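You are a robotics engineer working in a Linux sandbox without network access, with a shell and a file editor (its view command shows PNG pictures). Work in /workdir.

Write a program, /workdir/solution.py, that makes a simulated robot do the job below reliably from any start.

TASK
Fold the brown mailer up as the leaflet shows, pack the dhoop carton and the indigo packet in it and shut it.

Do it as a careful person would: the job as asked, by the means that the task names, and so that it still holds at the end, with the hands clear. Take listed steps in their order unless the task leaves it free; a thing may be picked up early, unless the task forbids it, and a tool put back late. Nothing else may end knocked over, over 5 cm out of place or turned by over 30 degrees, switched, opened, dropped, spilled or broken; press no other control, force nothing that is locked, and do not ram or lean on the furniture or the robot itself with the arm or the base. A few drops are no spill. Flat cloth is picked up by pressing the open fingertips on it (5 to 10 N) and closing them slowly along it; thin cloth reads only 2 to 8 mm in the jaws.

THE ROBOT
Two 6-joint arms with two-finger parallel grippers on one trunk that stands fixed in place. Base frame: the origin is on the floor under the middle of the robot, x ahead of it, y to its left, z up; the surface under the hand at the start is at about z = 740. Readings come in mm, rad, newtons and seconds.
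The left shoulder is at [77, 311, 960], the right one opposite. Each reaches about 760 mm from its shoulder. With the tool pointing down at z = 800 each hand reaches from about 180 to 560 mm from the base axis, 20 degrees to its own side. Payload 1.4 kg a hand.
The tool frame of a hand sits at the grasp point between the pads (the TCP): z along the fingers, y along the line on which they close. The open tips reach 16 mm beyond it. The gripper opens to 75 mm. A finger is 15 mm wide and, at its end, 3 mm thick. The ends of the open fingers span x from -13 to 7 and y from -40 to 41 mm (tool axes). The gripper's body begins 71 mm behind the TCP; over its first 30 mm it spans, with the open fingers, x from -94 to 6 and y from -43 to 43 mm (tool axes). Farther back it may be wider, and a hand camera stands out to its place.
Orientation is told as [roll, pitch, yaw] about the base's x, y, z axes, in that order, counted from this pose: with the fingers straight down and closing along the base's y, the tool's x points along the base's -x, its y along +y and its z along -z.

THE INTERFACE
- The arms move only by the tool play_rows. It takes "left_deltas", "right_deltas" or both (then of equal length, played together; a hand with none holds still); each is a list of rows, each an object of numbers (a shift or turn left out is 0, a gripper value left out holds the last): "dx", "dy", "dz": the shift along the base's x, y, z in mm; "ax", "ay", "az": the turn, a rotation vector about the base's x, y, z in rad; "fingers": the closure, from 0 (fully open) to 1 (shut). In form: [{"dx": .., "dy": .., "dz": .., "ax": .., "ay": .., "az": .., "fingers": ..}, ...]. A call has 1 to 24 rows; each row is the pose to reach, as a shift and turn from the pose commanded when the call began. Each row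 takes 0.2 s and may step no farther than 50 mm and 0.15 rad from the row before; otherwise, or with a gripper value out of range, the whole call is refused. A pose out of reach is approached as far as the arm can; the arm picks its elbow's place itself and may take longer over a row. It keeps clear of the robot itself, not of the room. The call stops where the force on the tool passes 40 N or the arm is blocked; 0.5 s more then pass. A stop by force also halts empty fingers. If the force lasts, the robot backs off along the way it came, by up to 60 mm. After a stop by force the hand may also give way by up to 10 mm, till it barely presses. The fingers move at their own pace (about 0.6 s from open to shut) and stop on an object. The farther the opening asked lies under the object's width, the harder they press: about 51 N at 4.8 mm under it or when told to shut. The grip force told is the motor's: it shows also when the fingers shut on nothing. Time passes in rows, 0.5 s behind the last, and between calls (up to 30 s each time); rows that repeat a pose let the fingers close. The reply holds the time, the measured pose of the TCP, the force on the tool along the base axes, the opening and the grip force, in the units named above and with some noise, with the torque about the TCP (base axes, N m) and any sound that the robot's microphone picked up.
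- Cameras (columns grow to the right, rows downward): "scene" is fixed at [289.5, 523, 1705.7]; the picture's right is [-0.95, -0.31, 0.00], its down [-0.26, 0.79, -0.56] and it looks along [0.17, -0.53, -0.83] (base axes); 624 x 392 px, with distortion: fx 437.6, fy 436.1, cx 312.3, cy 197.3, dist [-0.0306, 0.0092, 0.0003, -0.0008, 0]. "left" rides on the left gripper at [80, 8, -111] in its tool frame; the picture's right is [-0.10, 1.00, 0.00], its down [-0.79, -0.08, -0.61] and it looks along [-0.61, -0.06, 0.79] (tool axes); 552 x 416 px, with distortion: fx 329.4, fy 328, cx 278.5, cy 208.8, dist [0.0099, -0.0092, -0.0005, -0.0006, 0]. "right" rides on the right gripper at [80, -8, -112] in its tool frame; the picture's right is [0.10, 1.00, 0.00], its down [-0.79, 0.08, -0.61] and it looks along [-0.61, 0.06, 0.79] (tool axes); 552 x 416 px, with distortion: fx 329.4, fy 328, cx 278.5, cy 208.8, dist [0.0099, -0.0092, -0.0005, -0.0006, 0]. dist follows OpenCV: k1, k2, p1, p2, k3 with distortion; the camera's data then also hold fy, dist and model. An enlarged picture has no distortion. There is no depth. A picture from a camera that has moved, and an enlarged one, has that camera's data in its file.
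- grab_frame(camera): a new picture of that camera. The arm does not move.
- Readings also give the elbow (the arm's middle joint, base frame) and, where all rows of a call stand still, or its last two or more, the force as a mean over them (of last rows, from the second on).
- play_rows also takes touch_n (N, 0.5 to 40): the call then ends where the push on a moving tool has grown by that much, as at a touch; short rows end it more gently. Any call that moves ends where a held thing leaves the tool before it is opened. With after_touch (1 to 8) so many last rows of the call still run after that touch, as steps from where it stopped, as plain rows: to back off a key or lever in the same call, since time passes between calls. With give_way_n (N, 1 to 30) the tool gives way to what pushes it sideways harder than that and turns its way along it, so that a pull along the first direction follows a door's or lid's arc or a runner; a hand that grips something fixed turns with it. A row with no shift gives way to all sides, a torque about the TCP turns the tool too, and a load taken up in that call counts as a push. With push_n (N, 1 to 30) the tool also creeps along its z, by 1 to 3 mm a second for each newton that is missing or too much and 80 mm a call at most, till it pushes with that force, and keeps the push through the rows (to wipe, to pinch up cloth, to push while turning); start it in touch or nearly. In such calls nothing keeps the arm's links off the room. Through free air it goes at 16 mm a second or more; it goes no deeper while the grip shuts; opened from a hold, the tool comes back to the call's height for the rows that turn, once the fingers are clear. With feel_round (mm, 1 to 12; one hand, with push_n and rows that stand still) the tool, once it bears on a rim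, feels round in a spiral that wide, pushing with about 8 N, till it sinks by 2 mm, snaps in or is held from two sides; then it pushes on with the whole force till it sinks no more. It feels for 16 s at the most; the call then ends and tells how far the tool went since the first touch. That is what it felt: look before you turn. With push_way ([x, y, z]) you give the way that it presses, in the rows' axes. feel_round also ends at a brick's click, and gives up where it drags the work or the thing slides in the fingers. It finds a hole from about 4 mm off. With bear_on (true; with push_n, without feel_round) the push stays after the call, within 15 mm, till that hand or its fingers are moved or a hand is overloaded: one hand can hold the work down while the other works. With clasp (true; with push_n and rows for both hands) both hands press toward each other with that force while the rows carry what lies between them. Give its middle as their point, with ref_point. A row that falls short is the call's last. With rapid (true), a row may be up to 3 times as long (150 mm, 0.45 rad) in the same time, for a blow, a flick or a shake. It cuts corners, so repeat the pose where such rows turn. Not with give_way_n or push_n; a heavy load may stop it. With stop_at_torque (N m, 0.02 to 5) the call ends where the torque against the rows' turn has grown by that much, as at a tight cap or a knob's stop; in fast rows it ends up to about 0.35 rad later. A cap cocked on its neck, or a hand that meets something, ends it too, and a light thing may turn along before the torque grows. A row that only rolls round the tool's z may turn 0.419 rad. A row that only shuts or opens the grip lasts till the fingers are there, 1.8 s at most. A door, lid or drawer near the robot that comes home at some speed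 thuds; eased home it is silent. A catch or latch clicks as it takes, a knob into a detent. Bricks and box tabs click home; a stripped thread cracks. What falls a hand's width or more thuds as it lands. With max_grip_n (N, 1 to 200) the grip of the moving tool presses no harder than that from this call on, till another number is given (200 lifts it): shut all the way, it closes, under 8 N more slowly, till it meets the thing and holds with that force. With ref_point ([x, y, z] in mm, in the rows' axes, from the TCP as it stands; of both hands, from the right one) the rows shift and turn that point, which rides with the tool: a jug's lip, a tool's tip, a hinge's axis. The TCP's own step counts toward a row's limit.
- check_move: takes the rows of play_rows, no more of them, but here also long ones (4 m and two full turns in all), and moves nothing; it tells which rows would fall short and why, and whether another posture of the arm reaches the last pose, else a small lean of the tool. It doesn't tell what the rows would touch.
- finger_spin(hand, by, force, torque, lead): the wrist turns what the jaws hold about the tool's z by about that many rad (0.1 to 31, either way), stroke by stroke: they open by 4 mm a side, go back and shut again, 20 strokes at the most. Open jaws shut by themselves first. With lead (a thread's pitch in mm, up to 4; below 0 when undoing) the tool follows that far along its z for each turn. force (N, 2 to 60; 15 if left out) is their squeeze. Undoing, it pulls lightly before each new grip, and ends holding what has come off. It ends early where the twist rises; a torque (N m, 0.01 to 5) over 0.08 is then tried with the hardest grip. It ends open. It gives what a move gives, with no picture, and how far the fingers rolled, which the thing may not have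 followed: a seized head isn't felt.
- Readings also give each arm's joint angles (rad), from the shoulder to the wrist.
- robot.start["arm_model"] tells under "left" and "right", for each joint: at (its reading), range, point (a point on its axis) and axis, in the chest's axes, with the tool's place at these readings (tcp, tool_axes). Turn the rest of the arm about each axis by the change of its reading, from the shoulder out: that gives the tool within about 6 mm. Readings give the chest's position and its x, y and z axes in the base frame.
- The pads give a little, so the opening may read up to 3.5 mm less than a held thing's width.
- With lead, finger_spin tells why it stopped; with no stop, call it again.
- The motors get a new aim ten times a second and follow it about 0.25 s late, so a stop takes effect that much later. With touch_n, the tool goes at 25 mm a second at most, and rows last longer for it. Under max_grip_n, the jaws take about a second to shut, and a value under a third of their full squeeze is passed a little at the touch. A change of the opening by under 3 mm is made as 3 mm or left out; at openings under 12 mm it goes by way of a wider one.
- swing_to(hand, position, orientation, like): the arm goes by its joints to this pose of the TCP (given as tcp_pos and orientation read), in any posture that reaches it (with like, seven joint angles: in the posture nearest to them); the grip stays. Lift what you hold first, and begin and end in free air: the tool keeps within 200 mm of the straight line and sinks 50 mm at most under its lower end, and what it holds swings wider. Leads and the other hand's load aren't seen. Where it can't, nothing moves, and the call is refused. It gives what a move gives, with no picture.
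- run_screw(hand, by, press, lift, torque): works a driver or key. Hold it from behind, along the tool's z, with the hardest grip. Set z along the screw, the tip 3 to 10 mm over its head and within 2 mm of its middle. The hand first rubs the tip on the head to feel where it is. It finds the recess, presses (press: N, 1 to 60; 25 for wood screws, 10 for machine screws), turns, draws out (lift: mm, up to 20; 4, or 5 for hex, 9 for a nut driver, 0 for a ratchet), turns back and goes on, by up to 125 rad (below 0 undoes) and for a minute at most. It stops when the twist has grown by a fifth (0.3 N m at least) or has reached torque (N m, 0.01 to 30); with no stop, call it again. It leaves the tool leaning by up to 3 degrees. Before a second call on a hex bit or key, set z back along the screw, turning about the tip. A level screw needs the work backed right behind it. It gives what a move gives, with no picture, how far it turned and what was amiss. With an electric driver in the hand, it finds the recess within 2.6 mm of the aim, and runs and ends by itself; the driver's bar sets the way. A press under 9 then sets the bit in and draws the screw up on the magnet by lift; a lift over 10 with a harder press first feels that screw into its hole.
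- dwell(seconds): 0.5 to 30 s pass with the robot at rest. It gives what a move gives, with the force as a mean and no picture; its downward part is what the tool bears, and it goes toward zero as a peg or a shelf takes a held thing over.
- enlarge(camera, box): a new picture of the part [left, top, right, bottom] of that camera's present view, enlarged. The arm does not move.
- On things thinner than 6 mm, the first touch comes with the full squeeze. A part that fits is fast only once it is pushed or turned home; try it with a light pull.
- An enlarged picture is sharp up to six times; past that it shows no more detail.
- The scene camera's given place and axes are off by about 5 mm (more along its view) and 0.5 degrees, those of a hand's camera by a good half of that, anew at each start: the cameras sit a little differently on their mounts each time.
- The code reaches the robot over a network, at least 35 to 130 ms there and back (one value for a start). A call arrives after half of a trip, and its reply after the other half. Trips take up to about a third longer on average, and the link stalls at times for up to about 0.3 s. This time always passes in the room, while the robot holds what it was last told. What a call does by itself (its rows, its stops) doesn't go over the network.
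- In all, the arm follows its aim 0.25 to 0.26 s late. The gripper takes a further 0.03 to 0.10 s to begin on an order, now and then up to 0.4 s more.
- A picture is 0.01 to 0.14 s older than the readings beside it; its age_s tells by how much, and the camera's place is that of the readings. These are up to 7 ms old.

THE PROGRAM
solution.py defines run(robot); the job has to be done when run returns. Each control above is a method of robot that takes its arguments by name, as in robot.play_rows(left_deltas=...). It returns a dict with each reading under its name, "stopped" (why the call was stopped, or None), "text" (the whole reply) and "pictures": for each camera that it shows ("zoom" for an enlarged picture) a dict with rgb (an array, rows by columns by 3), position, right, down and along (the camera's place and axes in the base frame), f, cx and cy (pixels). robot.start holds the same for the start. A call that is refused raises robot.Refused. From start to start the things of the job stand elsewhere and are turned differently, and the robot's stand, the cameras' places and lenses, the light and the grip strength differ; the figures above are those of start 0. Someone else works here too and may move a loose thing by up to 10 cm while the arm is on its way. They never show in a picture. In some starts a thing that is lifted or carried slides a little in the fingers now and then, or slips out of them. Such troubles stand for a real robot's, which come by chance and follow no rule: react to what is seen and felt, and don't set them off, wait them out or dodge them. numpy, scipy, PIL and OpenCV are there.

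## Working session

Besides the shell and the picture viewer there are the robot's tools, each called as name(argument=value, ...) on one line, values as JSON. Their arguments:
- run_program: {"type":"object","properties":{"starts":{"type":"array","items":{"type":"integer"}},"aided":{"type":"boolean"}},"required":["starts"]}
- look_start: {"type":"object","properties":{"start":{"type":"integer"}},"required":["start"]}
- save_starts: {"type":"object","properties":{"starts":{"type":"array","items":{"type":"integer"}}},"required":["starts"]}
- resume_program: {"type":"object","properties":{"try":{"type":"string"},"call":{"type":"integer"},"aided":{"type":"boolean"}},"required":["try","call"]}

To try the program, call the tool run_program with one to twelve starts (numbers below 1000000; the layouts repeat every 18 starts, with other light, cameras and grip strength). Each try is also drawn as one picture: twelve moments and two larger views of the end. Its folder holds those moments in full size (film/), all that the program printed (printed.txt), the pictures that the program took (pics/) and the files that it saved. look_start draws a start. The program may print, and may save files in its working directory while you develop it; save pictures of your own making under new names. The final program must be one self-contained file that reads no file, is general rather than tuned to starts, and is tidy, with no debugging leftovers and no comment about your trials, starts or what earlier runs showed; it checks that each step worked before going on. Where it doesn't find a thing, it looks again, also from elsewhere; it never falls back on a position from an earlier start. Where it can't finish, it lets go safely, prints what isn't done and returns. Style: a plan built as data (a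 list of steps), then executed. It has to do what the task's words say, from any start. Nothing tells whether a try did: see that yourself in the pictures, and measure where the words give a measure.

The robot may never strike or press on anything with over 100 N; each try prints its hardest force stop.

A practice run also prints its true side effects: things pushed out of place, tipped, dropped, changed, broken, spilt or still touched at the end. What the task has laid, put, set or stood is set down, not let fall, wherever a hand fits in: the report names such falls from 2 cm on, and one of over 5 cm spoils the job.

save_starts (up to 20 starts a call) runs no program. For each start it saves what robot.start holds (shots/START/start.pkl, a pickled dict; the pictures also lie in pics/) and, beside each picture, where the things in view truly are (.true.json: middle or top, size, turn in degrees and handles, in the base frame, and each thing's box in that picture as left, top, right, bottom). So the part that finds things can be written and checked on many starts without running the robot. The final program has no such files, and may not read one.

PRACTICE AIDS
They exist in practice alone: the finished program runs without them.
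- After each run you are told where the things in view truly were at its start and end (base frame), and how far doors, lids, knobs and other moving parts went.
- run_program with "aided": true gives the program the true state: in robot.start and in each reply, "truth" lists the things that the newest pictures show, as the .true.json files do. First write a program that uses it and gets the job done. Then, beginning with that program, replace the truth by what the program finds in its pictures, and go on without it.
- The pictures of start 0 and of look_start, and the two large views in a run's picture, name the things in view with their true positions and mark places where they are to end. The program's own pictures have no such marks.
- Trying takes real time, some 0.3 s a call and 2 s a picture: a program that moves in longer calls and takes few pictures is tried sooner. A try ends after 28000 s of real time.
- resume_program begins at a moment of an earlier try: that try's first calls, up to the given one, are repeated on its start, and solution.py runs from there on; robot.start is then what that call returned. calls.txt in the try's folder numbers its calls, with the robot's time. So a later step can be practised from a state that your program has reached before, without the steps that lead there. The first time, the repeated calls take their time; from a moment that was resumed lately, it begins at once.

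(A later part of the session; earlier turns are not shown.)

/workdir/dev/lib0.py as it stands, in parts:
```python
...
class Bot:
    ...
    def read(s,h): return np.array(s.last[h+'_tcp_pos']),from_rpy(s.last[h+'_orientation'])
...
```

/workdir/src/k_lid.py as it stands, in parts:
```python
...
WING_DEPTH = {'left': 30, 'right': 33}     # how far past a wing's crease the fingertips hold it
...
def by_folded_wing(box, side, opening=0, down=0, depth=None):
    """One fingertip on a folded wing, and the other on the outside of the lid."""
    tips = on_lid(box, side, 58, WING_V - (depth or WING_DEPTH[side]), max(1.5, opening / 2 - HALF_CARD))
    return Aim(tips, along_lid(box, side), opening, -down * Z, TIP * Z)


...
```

```bash
cd /workdir && ls keep | tail -20 && diff -r src keep/src_153; cat b; ls runs | tail -5
```

```text
final_133.py
final_147.py
final_151.py
final_153.py
src_133
src_146
src_147
src_151
src_153
diff -r src/k_lid.py keep/src_153/k_lid.py
48,49c48,49
<     box, reach = box.but(**{wing: angle}), np.interp(angle, (70, 120), (41, 36))
<     return Aim(box.point(wing, LID_U + 58, SIDES[side] * (WING_V + reach), -1 - gap), turn, opening,
---
>     box = box.but(**{wing: angle})
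>     return Aim(box.point(wing, LID_U + 58, SIDES[side] * (WING_V + 35), -1 - gap), turn, opening,
156,158c156,158
<     """Three aims: a fingertip goes well over a wing that is past square, only then closes on it, and eases off."""
<     past, snug, loose = (by_folded_wing(box, side, opening) for opening in (42, SNUG, LOOSE))
<     return [replace(past, force=3.5 * past.turn[:, 2]), replace(snug, force=2.5 * snug.turn[:, 2]), loose]
---
>     """Three aims: the fingertips work their way well onto a wing that is nearly folded, and ease off."""
>     snug = by_folded_wing(box, side, SNUG)
>     return [replace(snug, force=2.5 * snug.turn[:, 2]), snug, by_folded_wing(box, side, LOOSE)]
172c172
<     hands.move(sweeps, step=20)
---
>     hands.move(sweeps, step=16)
#!/usr/bin/env python3
"""./b [final] [runs/0xx:step words[@call]] [key=value ...] [+dev/x.py]  builds solution.py"""
import sys,glob,pickle,os,zlib,base64
os.chdir('/workdir'); src=''.join(open(f).read() for f in sorted(glob.glob('src/[a-z]_*.py'))).rstrip()+'\n'; opt={}; state=replay=None; extra=''
for a in sys.argv[1:]:
    if a[0]=='+': extra+=open(a[1:]).read()
    elif '=' in a: k,v=a.split('=',1); opt[k]=int(v) if v.isdigit() else v
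    elif ':' in a:
        a,_,at=a.partition('@'); d,n=a.split(':'); d=glob.glob(d+'*')[0]; state=[m for k,m in pickle.load(open(d+'/state.pkl','rb')).items() if n in k][0]; call=state['calls']
        if at:
            ev=[]; f=open(d+'/events.pkl','rb')
            while f.peek(1): ev.append(pickle.load(f))
            ev=[e for e in ev if call<e[0]<=int(at)]; call=ev[-1][0]; replay=base64.b64encode(zlib.compress(pickle.dumps(ev))).decode()
        print('resume',d,call,state['name'])
import ast,collections  # dupcheck
_n=collections.Counter()
for n in ast.parse(src).body:
    if isinstance(n,(ast.FunctionDef,ast.ClassDef)): _n[n.name]+=1
    elif isinstance(n,ast.Assign): _n.update(x.id for t in n.targets for x in ast.walk(t) if isinstance(x,ast.Name))
assert max(_n.values())==1,[k for k,v in _n.items() if v>1]
if 'final' not in sys.argv: src+=f'OPT={opt!r}\nSTATE={state!r}\nREPLAY={replay!r}\n'+open('dev/wrap.py').read()+extra
open('solution.py','w').write(src)
162_start270
163_start270
164_start270
165_start270
166_start270
```

```bash
cd /workdir && cat src/k_lid.py
```

```text
# ---------------------------------------------------------------------------------------------------
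# Steps: the lid. Only a wing that is pinched flat gives a firm hold on it. As its crease would then
# set past square, such a pinch lasts for three or four seconds; in between the wing is held loosely.
# ---------------------------------------------------------------------------------------------------

STOOD_UP, RAISED, ENTERED = 12, 40, 67     # the lid's angle as the wings and the tuck flap are bent, and as that is in
SNUG, LOOSE = 16, 22                       # openings that keep a wing short of flat
WING_DEPTH = {'left': 30, 'right': 33}     # how far past a wing's crease the fingertips hold it
WING_SWEEP = ((0, 55, 1), (20, 55, 3.5), (45, 55, 3.5), (70, 55, 3), (95, 55, 3), (120, 52, 3))  # angle, opening, force
TUCKING = ((30, 95, 45, 2.5), (40, 118, 42, 5), (50, 128, 40, 7), (60, 128, 36, 7), (64, 122, 32, 6),
           (68, 112, 28, 4), (68, 104, 28, 0))     # lid, tuck flap, the finger's distance from its crease, force


def on_lid(box, side, s, v, off=0):
    """The point `s` from the lid's crease and `v` to a side, `off` the lid toward its inside."""
    return box.point('lid', LID_U + s, SIDES[side] * v, HALF_CARD + off)


def along_lid(box, side, slant=74, skew=0):
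    """The tool's turn in the plane of the lid, pointing in from a side; `skew` eases the wrist."""
    return box.axes('lid') @ pointing((-cos(slant), -sin(slant) * SIDES[side], -sin(skew)), -X)


def lid_angle(box):
    """The lid's angle from the table, which shows better than the folds that add up to it."""
    return box['back'] + box['lid']


def standing(box, angle):
    """The mailer with its lid at an angle from the table."""
    return box.but(lid=angle - box['back'])


def by_lid_edge(box, opening=0, down=0):
    """The left hand's grip across the crease of its flat wing."""
    return Aim(on_lid(box, 'left', 68, 84), along_lid(box, 'left'), opening, -down * Z)


def by_folded_wing(box, side, opening=0, down=0, depth=None):
    """One fingertip on a folded wing, and the other on the outside of the lid."""
    tips = on_lid(box, side, 58, WING_V - (depth or WING_DEPTH[side]), max(1.5, opening / 2 - HALF_CARD))
    return Aim(tips, along_lid(box, side), opening, -down * Z, TIP * Z)


def behind_wing(box, side, angle, opening, force=0, gap=0):
    """The tip of the finger that is on the lid's inside, on the outside of a wing."""
    wing, turn = f'{side}_wing', along_lid(box, side)
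    box, reach = box.but(**{wing: angle}), np.interp(angle, (70, 120), (41, 36))
    return Aim(box.point(wing, LID_U + 58, SIDES[side] * (WING_V + reach), -1 - gap), turn, opening,
               force * box.axes(wing)[:, 2], (0, np.sign(turn[:, 1] @ box.axes('lid')[:, 2]) * (opening / 2 + 1), TIP))


def behind_flap(box, lid, flap, reach=47, force=0, gap=0):
    """The right fingertips on the outside of the tuck flap, `reach` from its crease."""
    box = box.but(lid=lid, flap=flap)
    ahead = np.interp(lid + min(flap, 115), (40, 150, 175), (15, 45, 60))
    return Aim(box.point('flap', FLAP_U + reach, 30, HALF_CARD - 5 - gap),
               box.ground[:3, :3] @ hand_turn('right', 25, ahead), 0, force * box.axes('flap')[:, 2], TIP * Z)


def on_top(box, lid, s, force=0, gap=0):
    """The right fingertips on the outside of the lid."""
    box = box.but(lid=lid)
    return Aim(on_lid(box, 'right', s, 5, -2 - gap), box.ground[:3, :3] @ hand_turn('right', 15, 15), 0,
               force * (box.axes('lid')[:, 2] - Z) / 2, TIP * Z)


def aside(box, side, aim):
    """An aim drawn back from the lid."""
    return replace(aim.backed(55), turn=along_lid(box, side, skew=10))


def against(holder, aim, share=1):
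    """The aim of a holding hand that takes up the push of another."""
    return holder.pushing(holder.force - share * aim.force, aim.point)


def way_to_lid(box, side):
    """Two aims: high up at the mailer's side, and beside its lid."""
    box = standing(box, max(88, lid_angle(box)))
    return [over(box, (10, 250 * SIDES[side], 240), hand_turn(side, 35, 10)),
            Aim(on_lid(box, side, 90, 205), along_lid(box, side, 62, 10), 60)]


def come_beside_lid(job, sides):
    for stage, rest in enumerate((0, 2)):
        job.hands.travel({side: way_to_lid(job.box, side)[stage] for side in sides}, rest)


def come_behind_flap(job):
    box = job.box
    aim = partial(behind_flap, box, box['lid'], box['flap'])
    job.hands.travel({'right': aim(70, gap=35).shifted(-100 * Y)}, rest=0)
    job.hands.move({'right': [aim(gap=25), aim(gap=8)]}, rest=2)
    job.hands.insist('right', aim(gap=8))


def bring_to_middle(job):
    hold_wall(job, 'left')
    job.carry(way_between(job.box, placed(job, 395, y=0))[1:], down=1, step=12)
    lift_off(job, 'left')
    job.look_over()


def in_the_middle(job):
    return lies_at(job.box, placed(job, 395, y=0), 21)


def raise_lid(job):
    """The left hand grips the lid, stands it up, and takes the mailer by it to where both hands reach it well."""
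    job.look_over()
    if job.box['lid'] < 0 and not in_the_middle(job):
        bring_to_middle(job)
    come_beside_lid(job, ['left'])
    hands, box = job.hands, job.box
    angle = lid_angle(box)
    meeting = by_lid_edge(standing(box, angle + 3), 60)
    hands.move({'left': [aside(standing(box, max(angle, 82)), 'left', meeting.backed(17)),
                         replace(meeting, turn=along_lid(standing(box, max(angle, 72)), 'left', skew=4))]})
    angles = np.linspace(max(angle, 64), box['back'] + RAISED, 6)
    hands.move({'left': [by_lid_edge(standing(box, angles[0]))]}, rest=3)
    hands.check_grip(['left'])
    way = [standing(box, each) for each in angles[1:]]
    way += way_between(way[-1], placed(job, 450, y=0, lid=RAISED))[2:]
    ready = over(way[-1], (-20, -230, 220), hand_turn('right', 35, 10), contact=TIP * Z)
    hands.move({'left': [by_lid_edge(each, down=1.5) for each in way], 'right': [ready] * len(way)}, step=25)
    job.box = way[-1]
    job.note_hold('left')
    job.look_over(sides=['right'], flap=20, lid=5)


def fold_flap(job):
    """The right hand bends the tuck flap past square, while the left holds the lid."""
    raise_lid(job)
    come_behind_flap(job)
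    hands, box = job.hands, job.box
    holder = replace(hands.here('left', 0), force=-2 * Z)
    hold = np.linalg.inv(box.frame('lid')) @ holder.pose
    lid, flap, force = box['lid'], box['flap'], 3.5
    for _ in range(20):
        aim = behind_flap(box, lid, flap + 14, 47 - flap / 25, force)
        hands.move({'right': [aim], 'left': [against(holder, aim)]}, step=12)
        s, _, off = apply(hold @ np.linalg.inv(hands.tool('left')) @ hands.tool('right'), TIP * Z)
        before, flap = flap, np.degrees(np.arctan2(off - HALF_CARD, s - FLAP_U)) + 6
        force = min(force + 1, 8) if flap < before + 5 else 3.5
        if flap > 103:
            break
    else:
        raise Trouble('the tuck flap does not bend')
    easing = [behind_flap(box, lid, *each) for each in ((85, 47), (55, 47), (55, 55, 0, 30))]
    hands.move({'right': easing, 'left': [holder] * 3}, step=20)
    job.look_over(box.but(flap=58), sides=['right'], flap=15, lid=5)


def into_loose_hold(box, side):
    """Three aims: a fingertip goes well over a wing that is past square, only then closes on it, and eases off."""
    past, snug, loose = (by_folded_wing(box, side, opening) for opening in (42, SNUG, LOOSE))
    return [replace(past, force=3.5 * past.turn[:, 2]), replace(snug, force=2.5 * snug.turn[:, 2]), loose]


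def sweep_wings(job, sides, firm=None, then=None):
    """Sweeps wings over. For a single one, the other hand takes a `firm` hold and `then` a lighter one."""
    hands, box = job.hands, job.box
    first = max(0, min(box[f'{side}_wing'] for side in sides) - 5)
    behind = {side: behind_wing(box, side, first, 55, gap=15) for side in sides}
    hands.move({side: [aside(box, side, aim), aim] for side, aim in behind.items()})
    sweeps = {side: [behind_wing(box, side, first, 55, gap=10)]
              + [behind_wing(box, side, *each) for each in WING_SWEEP if each[0] >= first]
              + into_loose_hold(box, side) for side in sides}
    if firm:
        sweeps[OTHER[sides[0]]] = [against(firm, aim, 0.8) for aim in sweeps[sides[0]][:-1]] + [then]
    hands.move(sweeps, step=20)
    job.box = box.but(**{f'{side}_wing': 143 for side in sides})


def crease_wings(job):
    """The left hand holds the lid while the right folds its wing; then they change parts."""
    if 'left' not in job.holds:
        raise_lid(job)
    hands, box = job.hands, job.box.but(lid=STOOD_UP)
    hands.move({'left': [by_lid_edge(box.but(lid=lid), down=1) for lid in (STOOD_UP + 14, STOOD_UP)]}, step=20)
    job.box = box
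    come_beside_lid(job, ['right'])
    before = hands.here('left').point
    sweep_wings(job, ['right'], by_lid_edge(box, down=0.5), by_lid_edge(box))
    x, y, _ = hands.here('left').point - before
    job.box = box = job.box.but(x=box['x'] + x, y=box['y'] + y)
    hands.move({'left': [by_lid_edge(box, AJAR)]}, rest=2)
    hands.move({'left': [aside(box, 'left', by_lid_edge(box, AJAR).backed(35))]})
    sweep_wings(job, ['left'], by_folded_wing(box, 'right'), by_folded_wing(box, 'right', LOOSE))


def retake_wings(job):
    """Both hands pinch wings that have been creased before, and stand the lid up by them."""
    job.look_over()
    come_beside_lid(job, SIDES)
    sweep_wings(job, list(SIDES))
    hands, way = job.hands, [job.box, placed(job, 450, y=0, lid=0)]
    hands.move({side: [by_folded_wing(box, side, down=1) for box in way] for side in SIDES}, step=12)
    hands.check_grip(SIDES, most=10)
    job.box = way[-1].but(lid=STOOD_UP)
    hands.move({side: [by_folded_wing(job.box, side, LOOSE)] for side in SIDES}, step=12)


def fold_wings(job):
    """Folds the wings in. The left hand stays on its wing, which it hides: so its place on the lid is checked."""
    if job.box['left_wing'] > 45:
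        retake_wings(job)
    else:
        crease_wings(job)
    job.note_hold('left')
    leaving = [by_folded_wing(job.box, 'right', opening) for opening in (35, 48, 61, WIDEST)]
    job.hands.move({'right': leaving}, step=9)
    job.hands.move({'right': [leaving[-1].backed(60)] + way_to_lid(job.box, 'right')[::-1]}, step=25, rest=0)
    job.look_over(job.box.but(right_wing=93), sides=['right'], flap=15, right_wing=15, left_wing=15)
    _, v, off = apply(np.linalg.inv(job.box.frame('lid')) @ job.hands.tool('left'), TIP * Z)
    if v > WING_V - 12 or abs(off - LOOSE / 2) > 14:
        job.box = job.box.but(left_wing=0)
        raise Trouble('the left hand is not on its wing')


def wings_folded(job):
    return min(job.box['left_wing'], job.box['right_wing']) > 78


def off_wing(box, opening, force=(0, 0, 0)):
    """The left hand on its wing, tilted so that its lower finger clears the side wall."""
    aim = by_folded_wing(box, 'left', opening, depth=26)
    return replace(aim, turn=about(box.ground[:3, 0], 12) @ aim.turn, force=force)


def tuck_flap_in(job):
    """The left hand brings the lid down by its wing, while the right presses the tuck flap against the wings."""
    if 'left' not in job.holds:
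        fold_wings(job)
    come_behind_flap(job)
    hands, box = job.hands, job.box
    path = [(box['lid'] + 6, box['flap'], 47, 1)] + [each for each in TUCKING if each[0] > box['lid'] + 10]
    pushes = [behind_flap(box, *each) for each in path]
    holds = [against(by_folded_wing(box.but(lid=lid), 'left', down=2, depth=27), push)
             for (lid, *_), push in zip(path, pushes)]
    entered = box.but(lid=ENTERED, flap=101, left_wing=155)
    hands.move({'right': pushes + [behind_flap(box, ENTERED + 1, 100, 28, gap=15)],
                'left': holds + [off_wing(entered.but(lid=ENTERED + 1), SNUG, -2 * Z)]}, step=20)
    hands.move({'right': [behind_flap(box, ENTERED + 1, 100, -65, gap=35)]}, step=12)
    job.look_over(entered, sides=['right'], others=[entered.but(flap=60), entered.but(lid=58)])


def flap_is_in(job):
    return job.box['flap'] > 80 and lid_angle(job.box) > 151.5


def lid_is_shut(job):
    return flap_is_in(job) and lid_angle(job.box) > 176


def stand_lid_up(job):
    """The left hand pinches its wing again, opens the lid by it and sets the mailer straight."""
    hands, box = job.hands, job.box
    way = [box.but(lid=lid) for lid in np.linspace(min(box['lid'], ENTERED), STOOD_UP, 4)]
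    way.append(placed(job, 450, y=0, lid=STOOD_UP, flap=60))
    hands.move({'left': [by_folded_wing(each, 'left', down=2, depth=27) for each in way]}, step=15)
    hands.check_grip(['left'], most=10)
    job.look_over(way[-1], sides=['right'], flap=15)


def leave_wing(job):
    hands, box = job.hands, job.box
    del job.holds['left']
    hands.move({'left': [hands.here('left')]}, step=10)
    clear = over(box, (0, 220, 150), hand_turn('left', 50, 20), contact=TIP * Z)
    hands.move({'left': [hands.here('left', 22).backed(70), clear]}, step=12)


def shut_lid(job):
    """Once the tuck flap is in, the right hand takes the lid over and presses it home."""
    if not flap_is_in(job):
        tuck_flap_in(job)
    if not flap_is_in(job):
        print('shut the lid: the tuck flap is not in yet')
        stand_lid_up(job)
        tuck_flap_in(job)
    if not flap_is_in(job):
        raise Trouble('the tuck flap did not go in')
    hands, box, lid = job.hands, job.box, job.box['lid']
    hands.travel({'right': on_top(box, lid, 26, gap=50)}, rest=0)
    hands.move({'right': [on_top(box, lid, 26, gap=12)]}, step=15, rest=0)
    hands.move({'right': [on_top(box, lid, 26, 7)]}, step=6)
    if 'left' in job.holds:
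        leave_wing(job)
    for lid, force in ((75, 11), (83, 15), (90, 20)):
        hands.move({'right': [on_top(box, lid, 26, force)]}, step=6)
    hands.move({'right': [on_top(box, 90, 26, gap=25), on_top(box, 90, 92, gap=25)]}, step=20, rest=0)
    hands.move({'right': [on_top(box, 90, 92), on_top(box, 90, 92, 10)]}, step=6, rest=3)
    hands.move({'right': [on_top(box, 90, 92, gap=5), on_top(box, 90, 92, gap=80)]}, step=20)
    shut = box.but(lid=90, flap=90, left_wing=94, right_wing=94)
    job.look_over(shut, others=[shut.but(lid=70, flap=100), shut.but(lid=54, flap=60), shut.but(lid=35, flap=60)])
```

resume_program(try="runs/166_start270", call=430)

```text
start 270: the program ran to its end; ended at 883 s after 57 calls; force stops 0; side effects: none; picture: runs/167_start270/film.png
truly, at the start (base frame, mm): brown mailer middle [413.0, -31.0, 741.0], turned -110.0 degrees; dhoop carton middle [397.0, 266.0, 749.0], turned -153.0 degrees; brown mailer inside top [417.0, -32.0, 743.0], turned -110.0 degrees; indigo packet middle [637.0, -256.0, 751.0], turned -96.0 degrees; brown mailer right inner wall middle [345.0, -216.0, 741.0], turned to 0.0 degrees (shut 90.0, open 0.0); brown mailer right wall top middle [358.0, -183.0, 741.0], turned to 0.0 degrees (shut 90.0, open 0.0); yellow t-shirt middle [494.0, -860.0, 742.0], its own corners (two of the hem, then the upper outer ends) [[289.0, -1011.0, 742.0], [290.0, -710.0, 743.0], [596.0, -630.0, 743.0], [596.0, -1091.0, 743.0]], the middle of its top edge [674.0, -860.0, 742.0], 100% lying open; brown mailer right outer wall middle [370.0, -149.0, 741.0], turned to -0.0 degrees (shut 90.0, open 0.0); brown mailer right back ear middle [456.0, -169.0, 741.0], turned to 0.0 degrees (shut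 90.0, open 0.0)
truly, at the end (base frame, mm): brown mailer middle [448.0, 3.0, 741.0], turned -83.0 degrees; brown mailer left wall top middle [437.0, 93.0, 807.0], turned to 87.8 degrees (shut 90.0, open 0.0); brown mailer right wall top middle [460.0, -86.0, 807.0], turned to 89.1 degrees (shut 90.0, open 0.0); brown mailer left lid wing middle [439.0, 79.0, 781.0], turned to 102.8 degrees (shut 90.0, open 0.0); brown mailer right lid wing middle [459.0, -76.0, 780.0], turned to 94.9 degrees (shut 90.0, open 0.0); brown mailer left inner wall middle [437.0, 89.0, 775.0], turned to 91.6 degrees (shut 90.0, open 0.0); brown mailer left outer wall middle [436.0, 96.0, 774.0], turned to 89.6 degrees (shut 90.0, open 0.0); brown mailer lid middle [448.0, 3.0, 804.0], turned to 91.3 degrees (shut 90.0, open 0.0); brown mailer right front ear middle [428.0, -90.0, 773.0], turned to 89.5 degrees (shut 90.0, open 0.0); brown mailer left front ear middle [405.0, 88.0, 773.0], turned to 89.5 degrees (shut 90.0, open 0.0); brown mailer right inner wall middle [459.0, -83.0, 775.0], turned to 90.2 degrees (shut 90.0, open 0.0); brown mailer right outer wall middle [460.0, -90.0, 774.0], turned to 89.6 degrees (shut 90.0, open 0.0); brown mailer front wall middle [392.0, -4.0, 774.0], turned to 89.2 degrees (shut 90.0, open 0.0); brown mailer tuck flap middle [395.0, -4.0, 773.0], turned to 88.4 degrees (shut 90.0, open 0.0); brown mailer back wall middle [503.0, 10.0, 774.0], turned to 91.2 degrees (shut 90.0, open 0.0); mailer leaflet middle [841.0, 19.0, 873.0], turned -89.0 degrees
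truly, parts that move: brown mailer right inner wall turns from 90 (shut) to 0 (open) degrees: 0 at the start, 0 to 90.2 on the way, 90.2 at the end; brown mailer right wall top turns from 90 (shut) to 0 (open) degrees: 0 at the start, 0 to 89.2 on the way, 89.1 at the end; brown mailer right outer wall turns from 90 (shut) to 0 (open) degrees: -0 at the start, -0 to 89.6 on the way, 89.6 at the end; brown mailer right back ear turns from 90 (shut) to 0 (open) degrees: 0 at the start, 0 to 89.5 on the way, 89.5 at the end; brown mailer left lid wing turns from 90 (shut) to 0 (open) degrees: 1.8 at the start, 0.9 to 172 on the way, 102.8 at the end; brown mailer left wall top turns from 90 (shut) to 0 (open) degrees: 87.9 at the start, 87.8 to 87.9 on the way, 87.8 at the end; brown mailer lid turns from 90 (shut) to 0 (open) degrees: 38.1 at the start, 10 to 91.3 on the way, 91.3 at the end; brown mailer left inner wall turns from 90 (shut) to 0 (open) degrees: 91.5 at the start, 91.5 to 91.6 on the way, 91.6 at the end
```

```bash
cd /workdir && cat runs/167_start270/printed.txt | cut -c1-260 | head -120; cat dev/x6.py; cat rw
```

```text
# the left hand's aims on its wing are off by OPT['short'] mm outward and OPT['low'] mm toward the lid's outside
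_on_lid0, _behind0 = by_folded_wing, behind_wing
def _off(box, side, aim):
    return aim.shifted(int(OPT.get('short', 0)) * box.axes('lid')[:, 1] - int(OPT.get('low', 0)) * box.axes('lid')[:, 2]) if side == 'left' else aim
def by_folded_wing(box, side, *a, **k): return _off(box, side, _on_lid0(box, side, *a, **k))
def behind_wing(box, side, *a, **k): return _off(box, side, _behind0(box, side, *a, **k))
ATTEMPTS = int(OPT.get('tries', 1))
#!/bin/bash
d=${1:-$(ls -d /workdir/runs/*|tail -1)}
sed -n '/== fold the wings/,$p' $d/log.txt | sed -E 's/ (l|r)(t|i|o|fe|be)=[^ ]*//g; s/ p-?0 r-?0//; s/, /,/g; s/ [FBT]=[^ ]*//g; s/ F \[[^]]*\]//g; s/ mv ([0-9]+) [a-z_\/]* / mv \1 /' | awk '/^ *spy/{p=$0; next} /^ *mv/{print p, "|", $0; p=""; next} {print}' | sed 's/  */ /g' | cut -c1-170
```

```bash
cd /workdir && ls runs/167_start270; cat runs/167_start270/log.txt | cut -c1-250 | head -120
```

```text
calls.txt
events.pkl
film
film.png
log.txt
look0472.pkl
look0487.pkl
pics
printed.txt
solution.py
state.pkl
== shut the lid call 430 t=822 real 0
    mv 432 tuck_flap_in/come_behind_flap r [-19, -86, 202] e [1, 0, 0] F [4, 0, 1] w0.0 g36
    mv 434 tuck_flap_in/come_behind_flap r [-17, -80, 210] e [1, 0, -1] F [-5, -1, -2] w0.0 g36
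    mv 436 tuck_flap_in/come_behind_flap r [-13, -75, 221] e [1, 0, -1] F [5, 0, 1] w0.0 g35
    mv 438 tuck_flap_in/come_behind_flap r [-11, -70, 236] e [1, -1, -1] F [0, 0, -2] w0.0 g36
    mv 440 tuck_flap_in/come_behind_flap r [0, 31, 221] e [0, 1, 2] F [-8, -6, -3] w0.0 g36
    mv 442 tuck_flap_in/come_behind_flap r [-6, 30, 200] e [0, 0, -3] F [3, 1, 1] w0.0 g35
    mv 445 shut_lid/tuck_flap_in r [-20, 31, 191] e [7, 3, 8] F [5, 2, 2] w0.0 g36 l [35, 45, 118] e [-1, -5, 2] F [2, -1, 1] w7.0 g27
    mv 447 shut_lid/tuck_flap_in r [-40, 31, 137] e [2, 9, 10] F [2, 3, 2] w0.0 g36 l [16, 46, 112] e [4, 2, 0] F [6, 0, 0] w7.0 g26
    mv 449 shut_lid/tuck_flap_in r [-37, 29, 115] e [-16, 11, 1] F [-7, -2, 3] w0.0 g36 l [8, 49, 106] e [25, 10, 8] F [4, 0, 2] w7.0 g27
    mv 451 shut_lid/tuck_flap_in r [-32, 21, 92] e [-28, 3, -26] F [-5, -1, 4] w0.0 g36 l [0, 48, 99] e [40, 12, 21] F [6, 2, 4] w7.0 g27
    mv 453 shut_lid/tuck_flap_in r [-32, 18, 81] e [-24, -4, -32] F [-3, -1, 3] w0.0 g36 l [-5, 47, 91] e [41, 10, 28] F [7, 2, 5] w7.0 g26
    mv 455 shut_lid/tuck_flap_in r [-36, 18, 80] e [-18, -4, -24] F [-6, -3, 0] w0.0 g35 l [-7, 46, 87] e [33, 9, 24] F [6, 0, 5] w7.0 g26
    mv 457 shut_lid/tuck_flap_in r [-46, 21, 75] e [-11, -3, -13] F [0, 0, 0] w0.0 g36 l [-8, 46, 84] e [21, 6, 18] F [2, -1, 0] w7.0 g26
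    mv 459 shut_lid/tuck_flap_in r [-57, 28, 75] e [1, -2, 0] F [-1, -1, -1] w0.0 g36 l [-4, 48, 83] e [1, -2, 9] F [-1, 0, 3] w7.0 g27
    mv 461 shut_lid/tuck_flap_in r [-74, 29, 76] e [1, -1, -2] F [0, 0, -1] w0.0 g35 l [-2, 48, 84] e [8, -5, 18] F [2, 0, 0] w17.4 g2
    mv 463 shut_lid/tuck_flap_in r [-80, 28, 170] e [0, -2, -3] F [0, 0, -1] w0.0 g35
    mv 465 shut_lid/tuck_flap_in r [-50, 10, 147] e [-1, 0, 0] F [-2, -1, -1] w75.0 g0
    mv 467 shut_lid/tuck_flap_in r [-35, -20, 142] e [-1, 1, 1] F [-3, 0, 0] w75.0 g0
    mv 469 shut_lid/tuck_flap_in r [-29, -57, 158] e [0, 1, 1] F [-5, -1, -1] w75.0 g0
    mv 471 shut_lid/tuck_flap_in r [-28, -91, 196] e [-1, 1, 1] F [-3, 0, 1] w75.0 g0
 look 472 shut_lid/tuck_flap_in q0.84 n247 est 453,3,0 y7.3 p0 r0 F=90 B=93 L=63 T=114 lfe=85 lbe=90 lw=155 lo=92 lt=87 li=93 rfe=86 rbe=90 rw=90 ro=98 rt=88 ri=90
 look 487 shut_lid q0.85 n389 est 450,3,0 y7.3 p0 r0 F=90 B=93 L=86 T=100 lfe=86 lbe=90 lw=97 lo=90 lt=87 li=93 rfe=86 rbe=90 rw=101 ro=91 rt=87 ri=90
end real 141
```

```bash
cd /workdir && grep -n "depth" src/*.py | cut -c1-160; grep -n "WING_DEPTH" src/*.py dev/*.py | cut -c1-160
```

```text
src/b_arms.py:14:FINGER_SECTIONS = [(TIP, -6, 2), (0, -21, 6), (-20, -39, 14), (-40, -60, 25), (-56, -94, 30)]  # z, least x, depth
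src/b_arms.py:39:    sections = [corners((x, 6), (gap, gap + depth), (z,)) for z, x, depth in FINGER_SECTIONS]
src/c_vision.py:78:            pixels, depth = self.project(part)
src/c_vision.py:79:            if depth.min() > 5:
src/c_vision.py:110:        depth = (faces - eyes[:, 2]) / np.where(np.abs(ways[:, 2]) < 1e-6, 1e-6, ways[:, 2])
src/c_vision.py:111:        u, v = (((eyes[:, k] + depth * ways[:, k] - BLANK_CORNER[k]) / BLANK_CELL + 0.5)
src/c_vision.py:113:        depth[(BLANK_MAP[v, u] != np.arange(len(PANELS))[:, None]) | (depth < 0)] = np.inf
src/c_vision.py:114:        return np.where(np.isfinite(depth.min(axis=0)), depth.argmin(axis=0), -1)
src/c_vision.py:144:        pixels, depth = view.project(self.points(shape))
src/c_vision.py:153:        shows = ((depth > 30) & (inside == self.panel) & ((outside < 0) | (np.abs(contrast) > 0.15))
src/e_items.py:94:            model, depth = view.project(item.corners(lying(*values[:3])))
src/e_items.py:96:            return gaps * depth.mean() / view.focal[0]
src/k_lid.py:39:def by_folded_wing(box, side, opening=0, down=0, depth=None):
src/k_lid.py:41:    tips = on_lid(box, side, 58, WING_V - (depth or WING_DEPTH[side]), max(1.5, opening / 2 - HALF_CARD))
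src/k_lid.py:228:    aim = by_folded_wing(box, 'left', opening, depth=26)
src/k_lid.py:240:    holds = [against(by_folded_wing(box.but(lid=lid), 'left', down=2, depth=27), push)
src/k_lid.py:262:    hands.move({'left': [by_folded_wing(each, 'left', down=2, depth=27) for each in way]}, step=15)
src/k_lid.py:8:WING_DEPTH = {'left': 30, 'right': 33}     # how far past a wing's crease the fingertips hold it
src/k_lid.py:41:    tips = on_lid(box, side, 58, WING_V - (depth or WING_DEPTH[side]), max(1.5, opening / 2 - HALF_CARD))
```

```bash
cd /workdir && python3 - <<'E'
p='src/k_lid.py'; s=open(p).read()
s=s.replace("WING_DEPTH = {'left': 30, 'right': 33}","WING_DEPTH = {'left': 27, 'right': 33}")
s=s.replace("def by_folded_wing(box, side, opening=0, down=0, depth=None):","def by_folded_wing(box, side, opening=0, down=0):")
s=s.replace("WING_V - (depth or WING_DEPTH[side])","WING_V - WING_DEPTH[side]")
s=s.replace(", opening, depth=26)",", opening)").replace(", down=2, depth=27)",", down=2)")
open(p,'w').write(s)
E
grep -n "depth" src/k_lid.py; ./b final && python3 -c "import ast;ast.parse(open('solution.py').read())" && awk 'length>120' solution.py | wc -l && wc -l solution.py && cp solution.py keep/final_168.py && rm -rf keep/src_168 && cp -r src keep/src_168 && OMP_NUM_THREADS=1 timeout 500 python3 dev/dry2.py 5 2>&1 | tail -20
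```

```text
0
2245 solution.py
    return list(itertools.starmap(args[0], args[1]))
  File "/workdir/dev/dry2.py", line 53, in one
    G.Hands.travel=travel; G._Job0.look=look; G.Hands.check_grip=lambda *a,**k:None
                           ^^^^^^^
AttributeError: type object 'G' has no attribute '_Job0'
"""

The above exception was the direct cause of the following exception:

Traceback (most recent call last):
  File "/workdir/dev/dry2.py", line 66, in <module>
    for t in Pool(2).starmap(one,[(n,'-v' in sys.argv) for n in N],1): print(t)
             ~~~~~~~~~~~~~~~^^^^^^^^^^^^^^^^^^^^^^^^^^^^^^^^^^^^^^^^^
AttributeError: type object 'G' has no attribute '_Job0'
```

```bash
cd /workdir && ./b && OMP_NUM_THREADS=1 timeout 500 python3 dev/dry2.py 5 2>&1 | tail -12 | cut -c1-250; ./b final && cmp solution.py keep/final_168.py && echo same
```

```text
--- 5: 303 calls 
  see that the indigo packet is out of the way: [put (180, 15, 0) [ 480. -360.  740.] 0]
  fold up the front wall: [lim lj4 1]
  pack the dhoop carton: [put (180, 15, 0) [385.   0. 743.] 0]
  pack the indigo packet: [put (0, 15, 0) [385.   0. 761.] 0]
same
```

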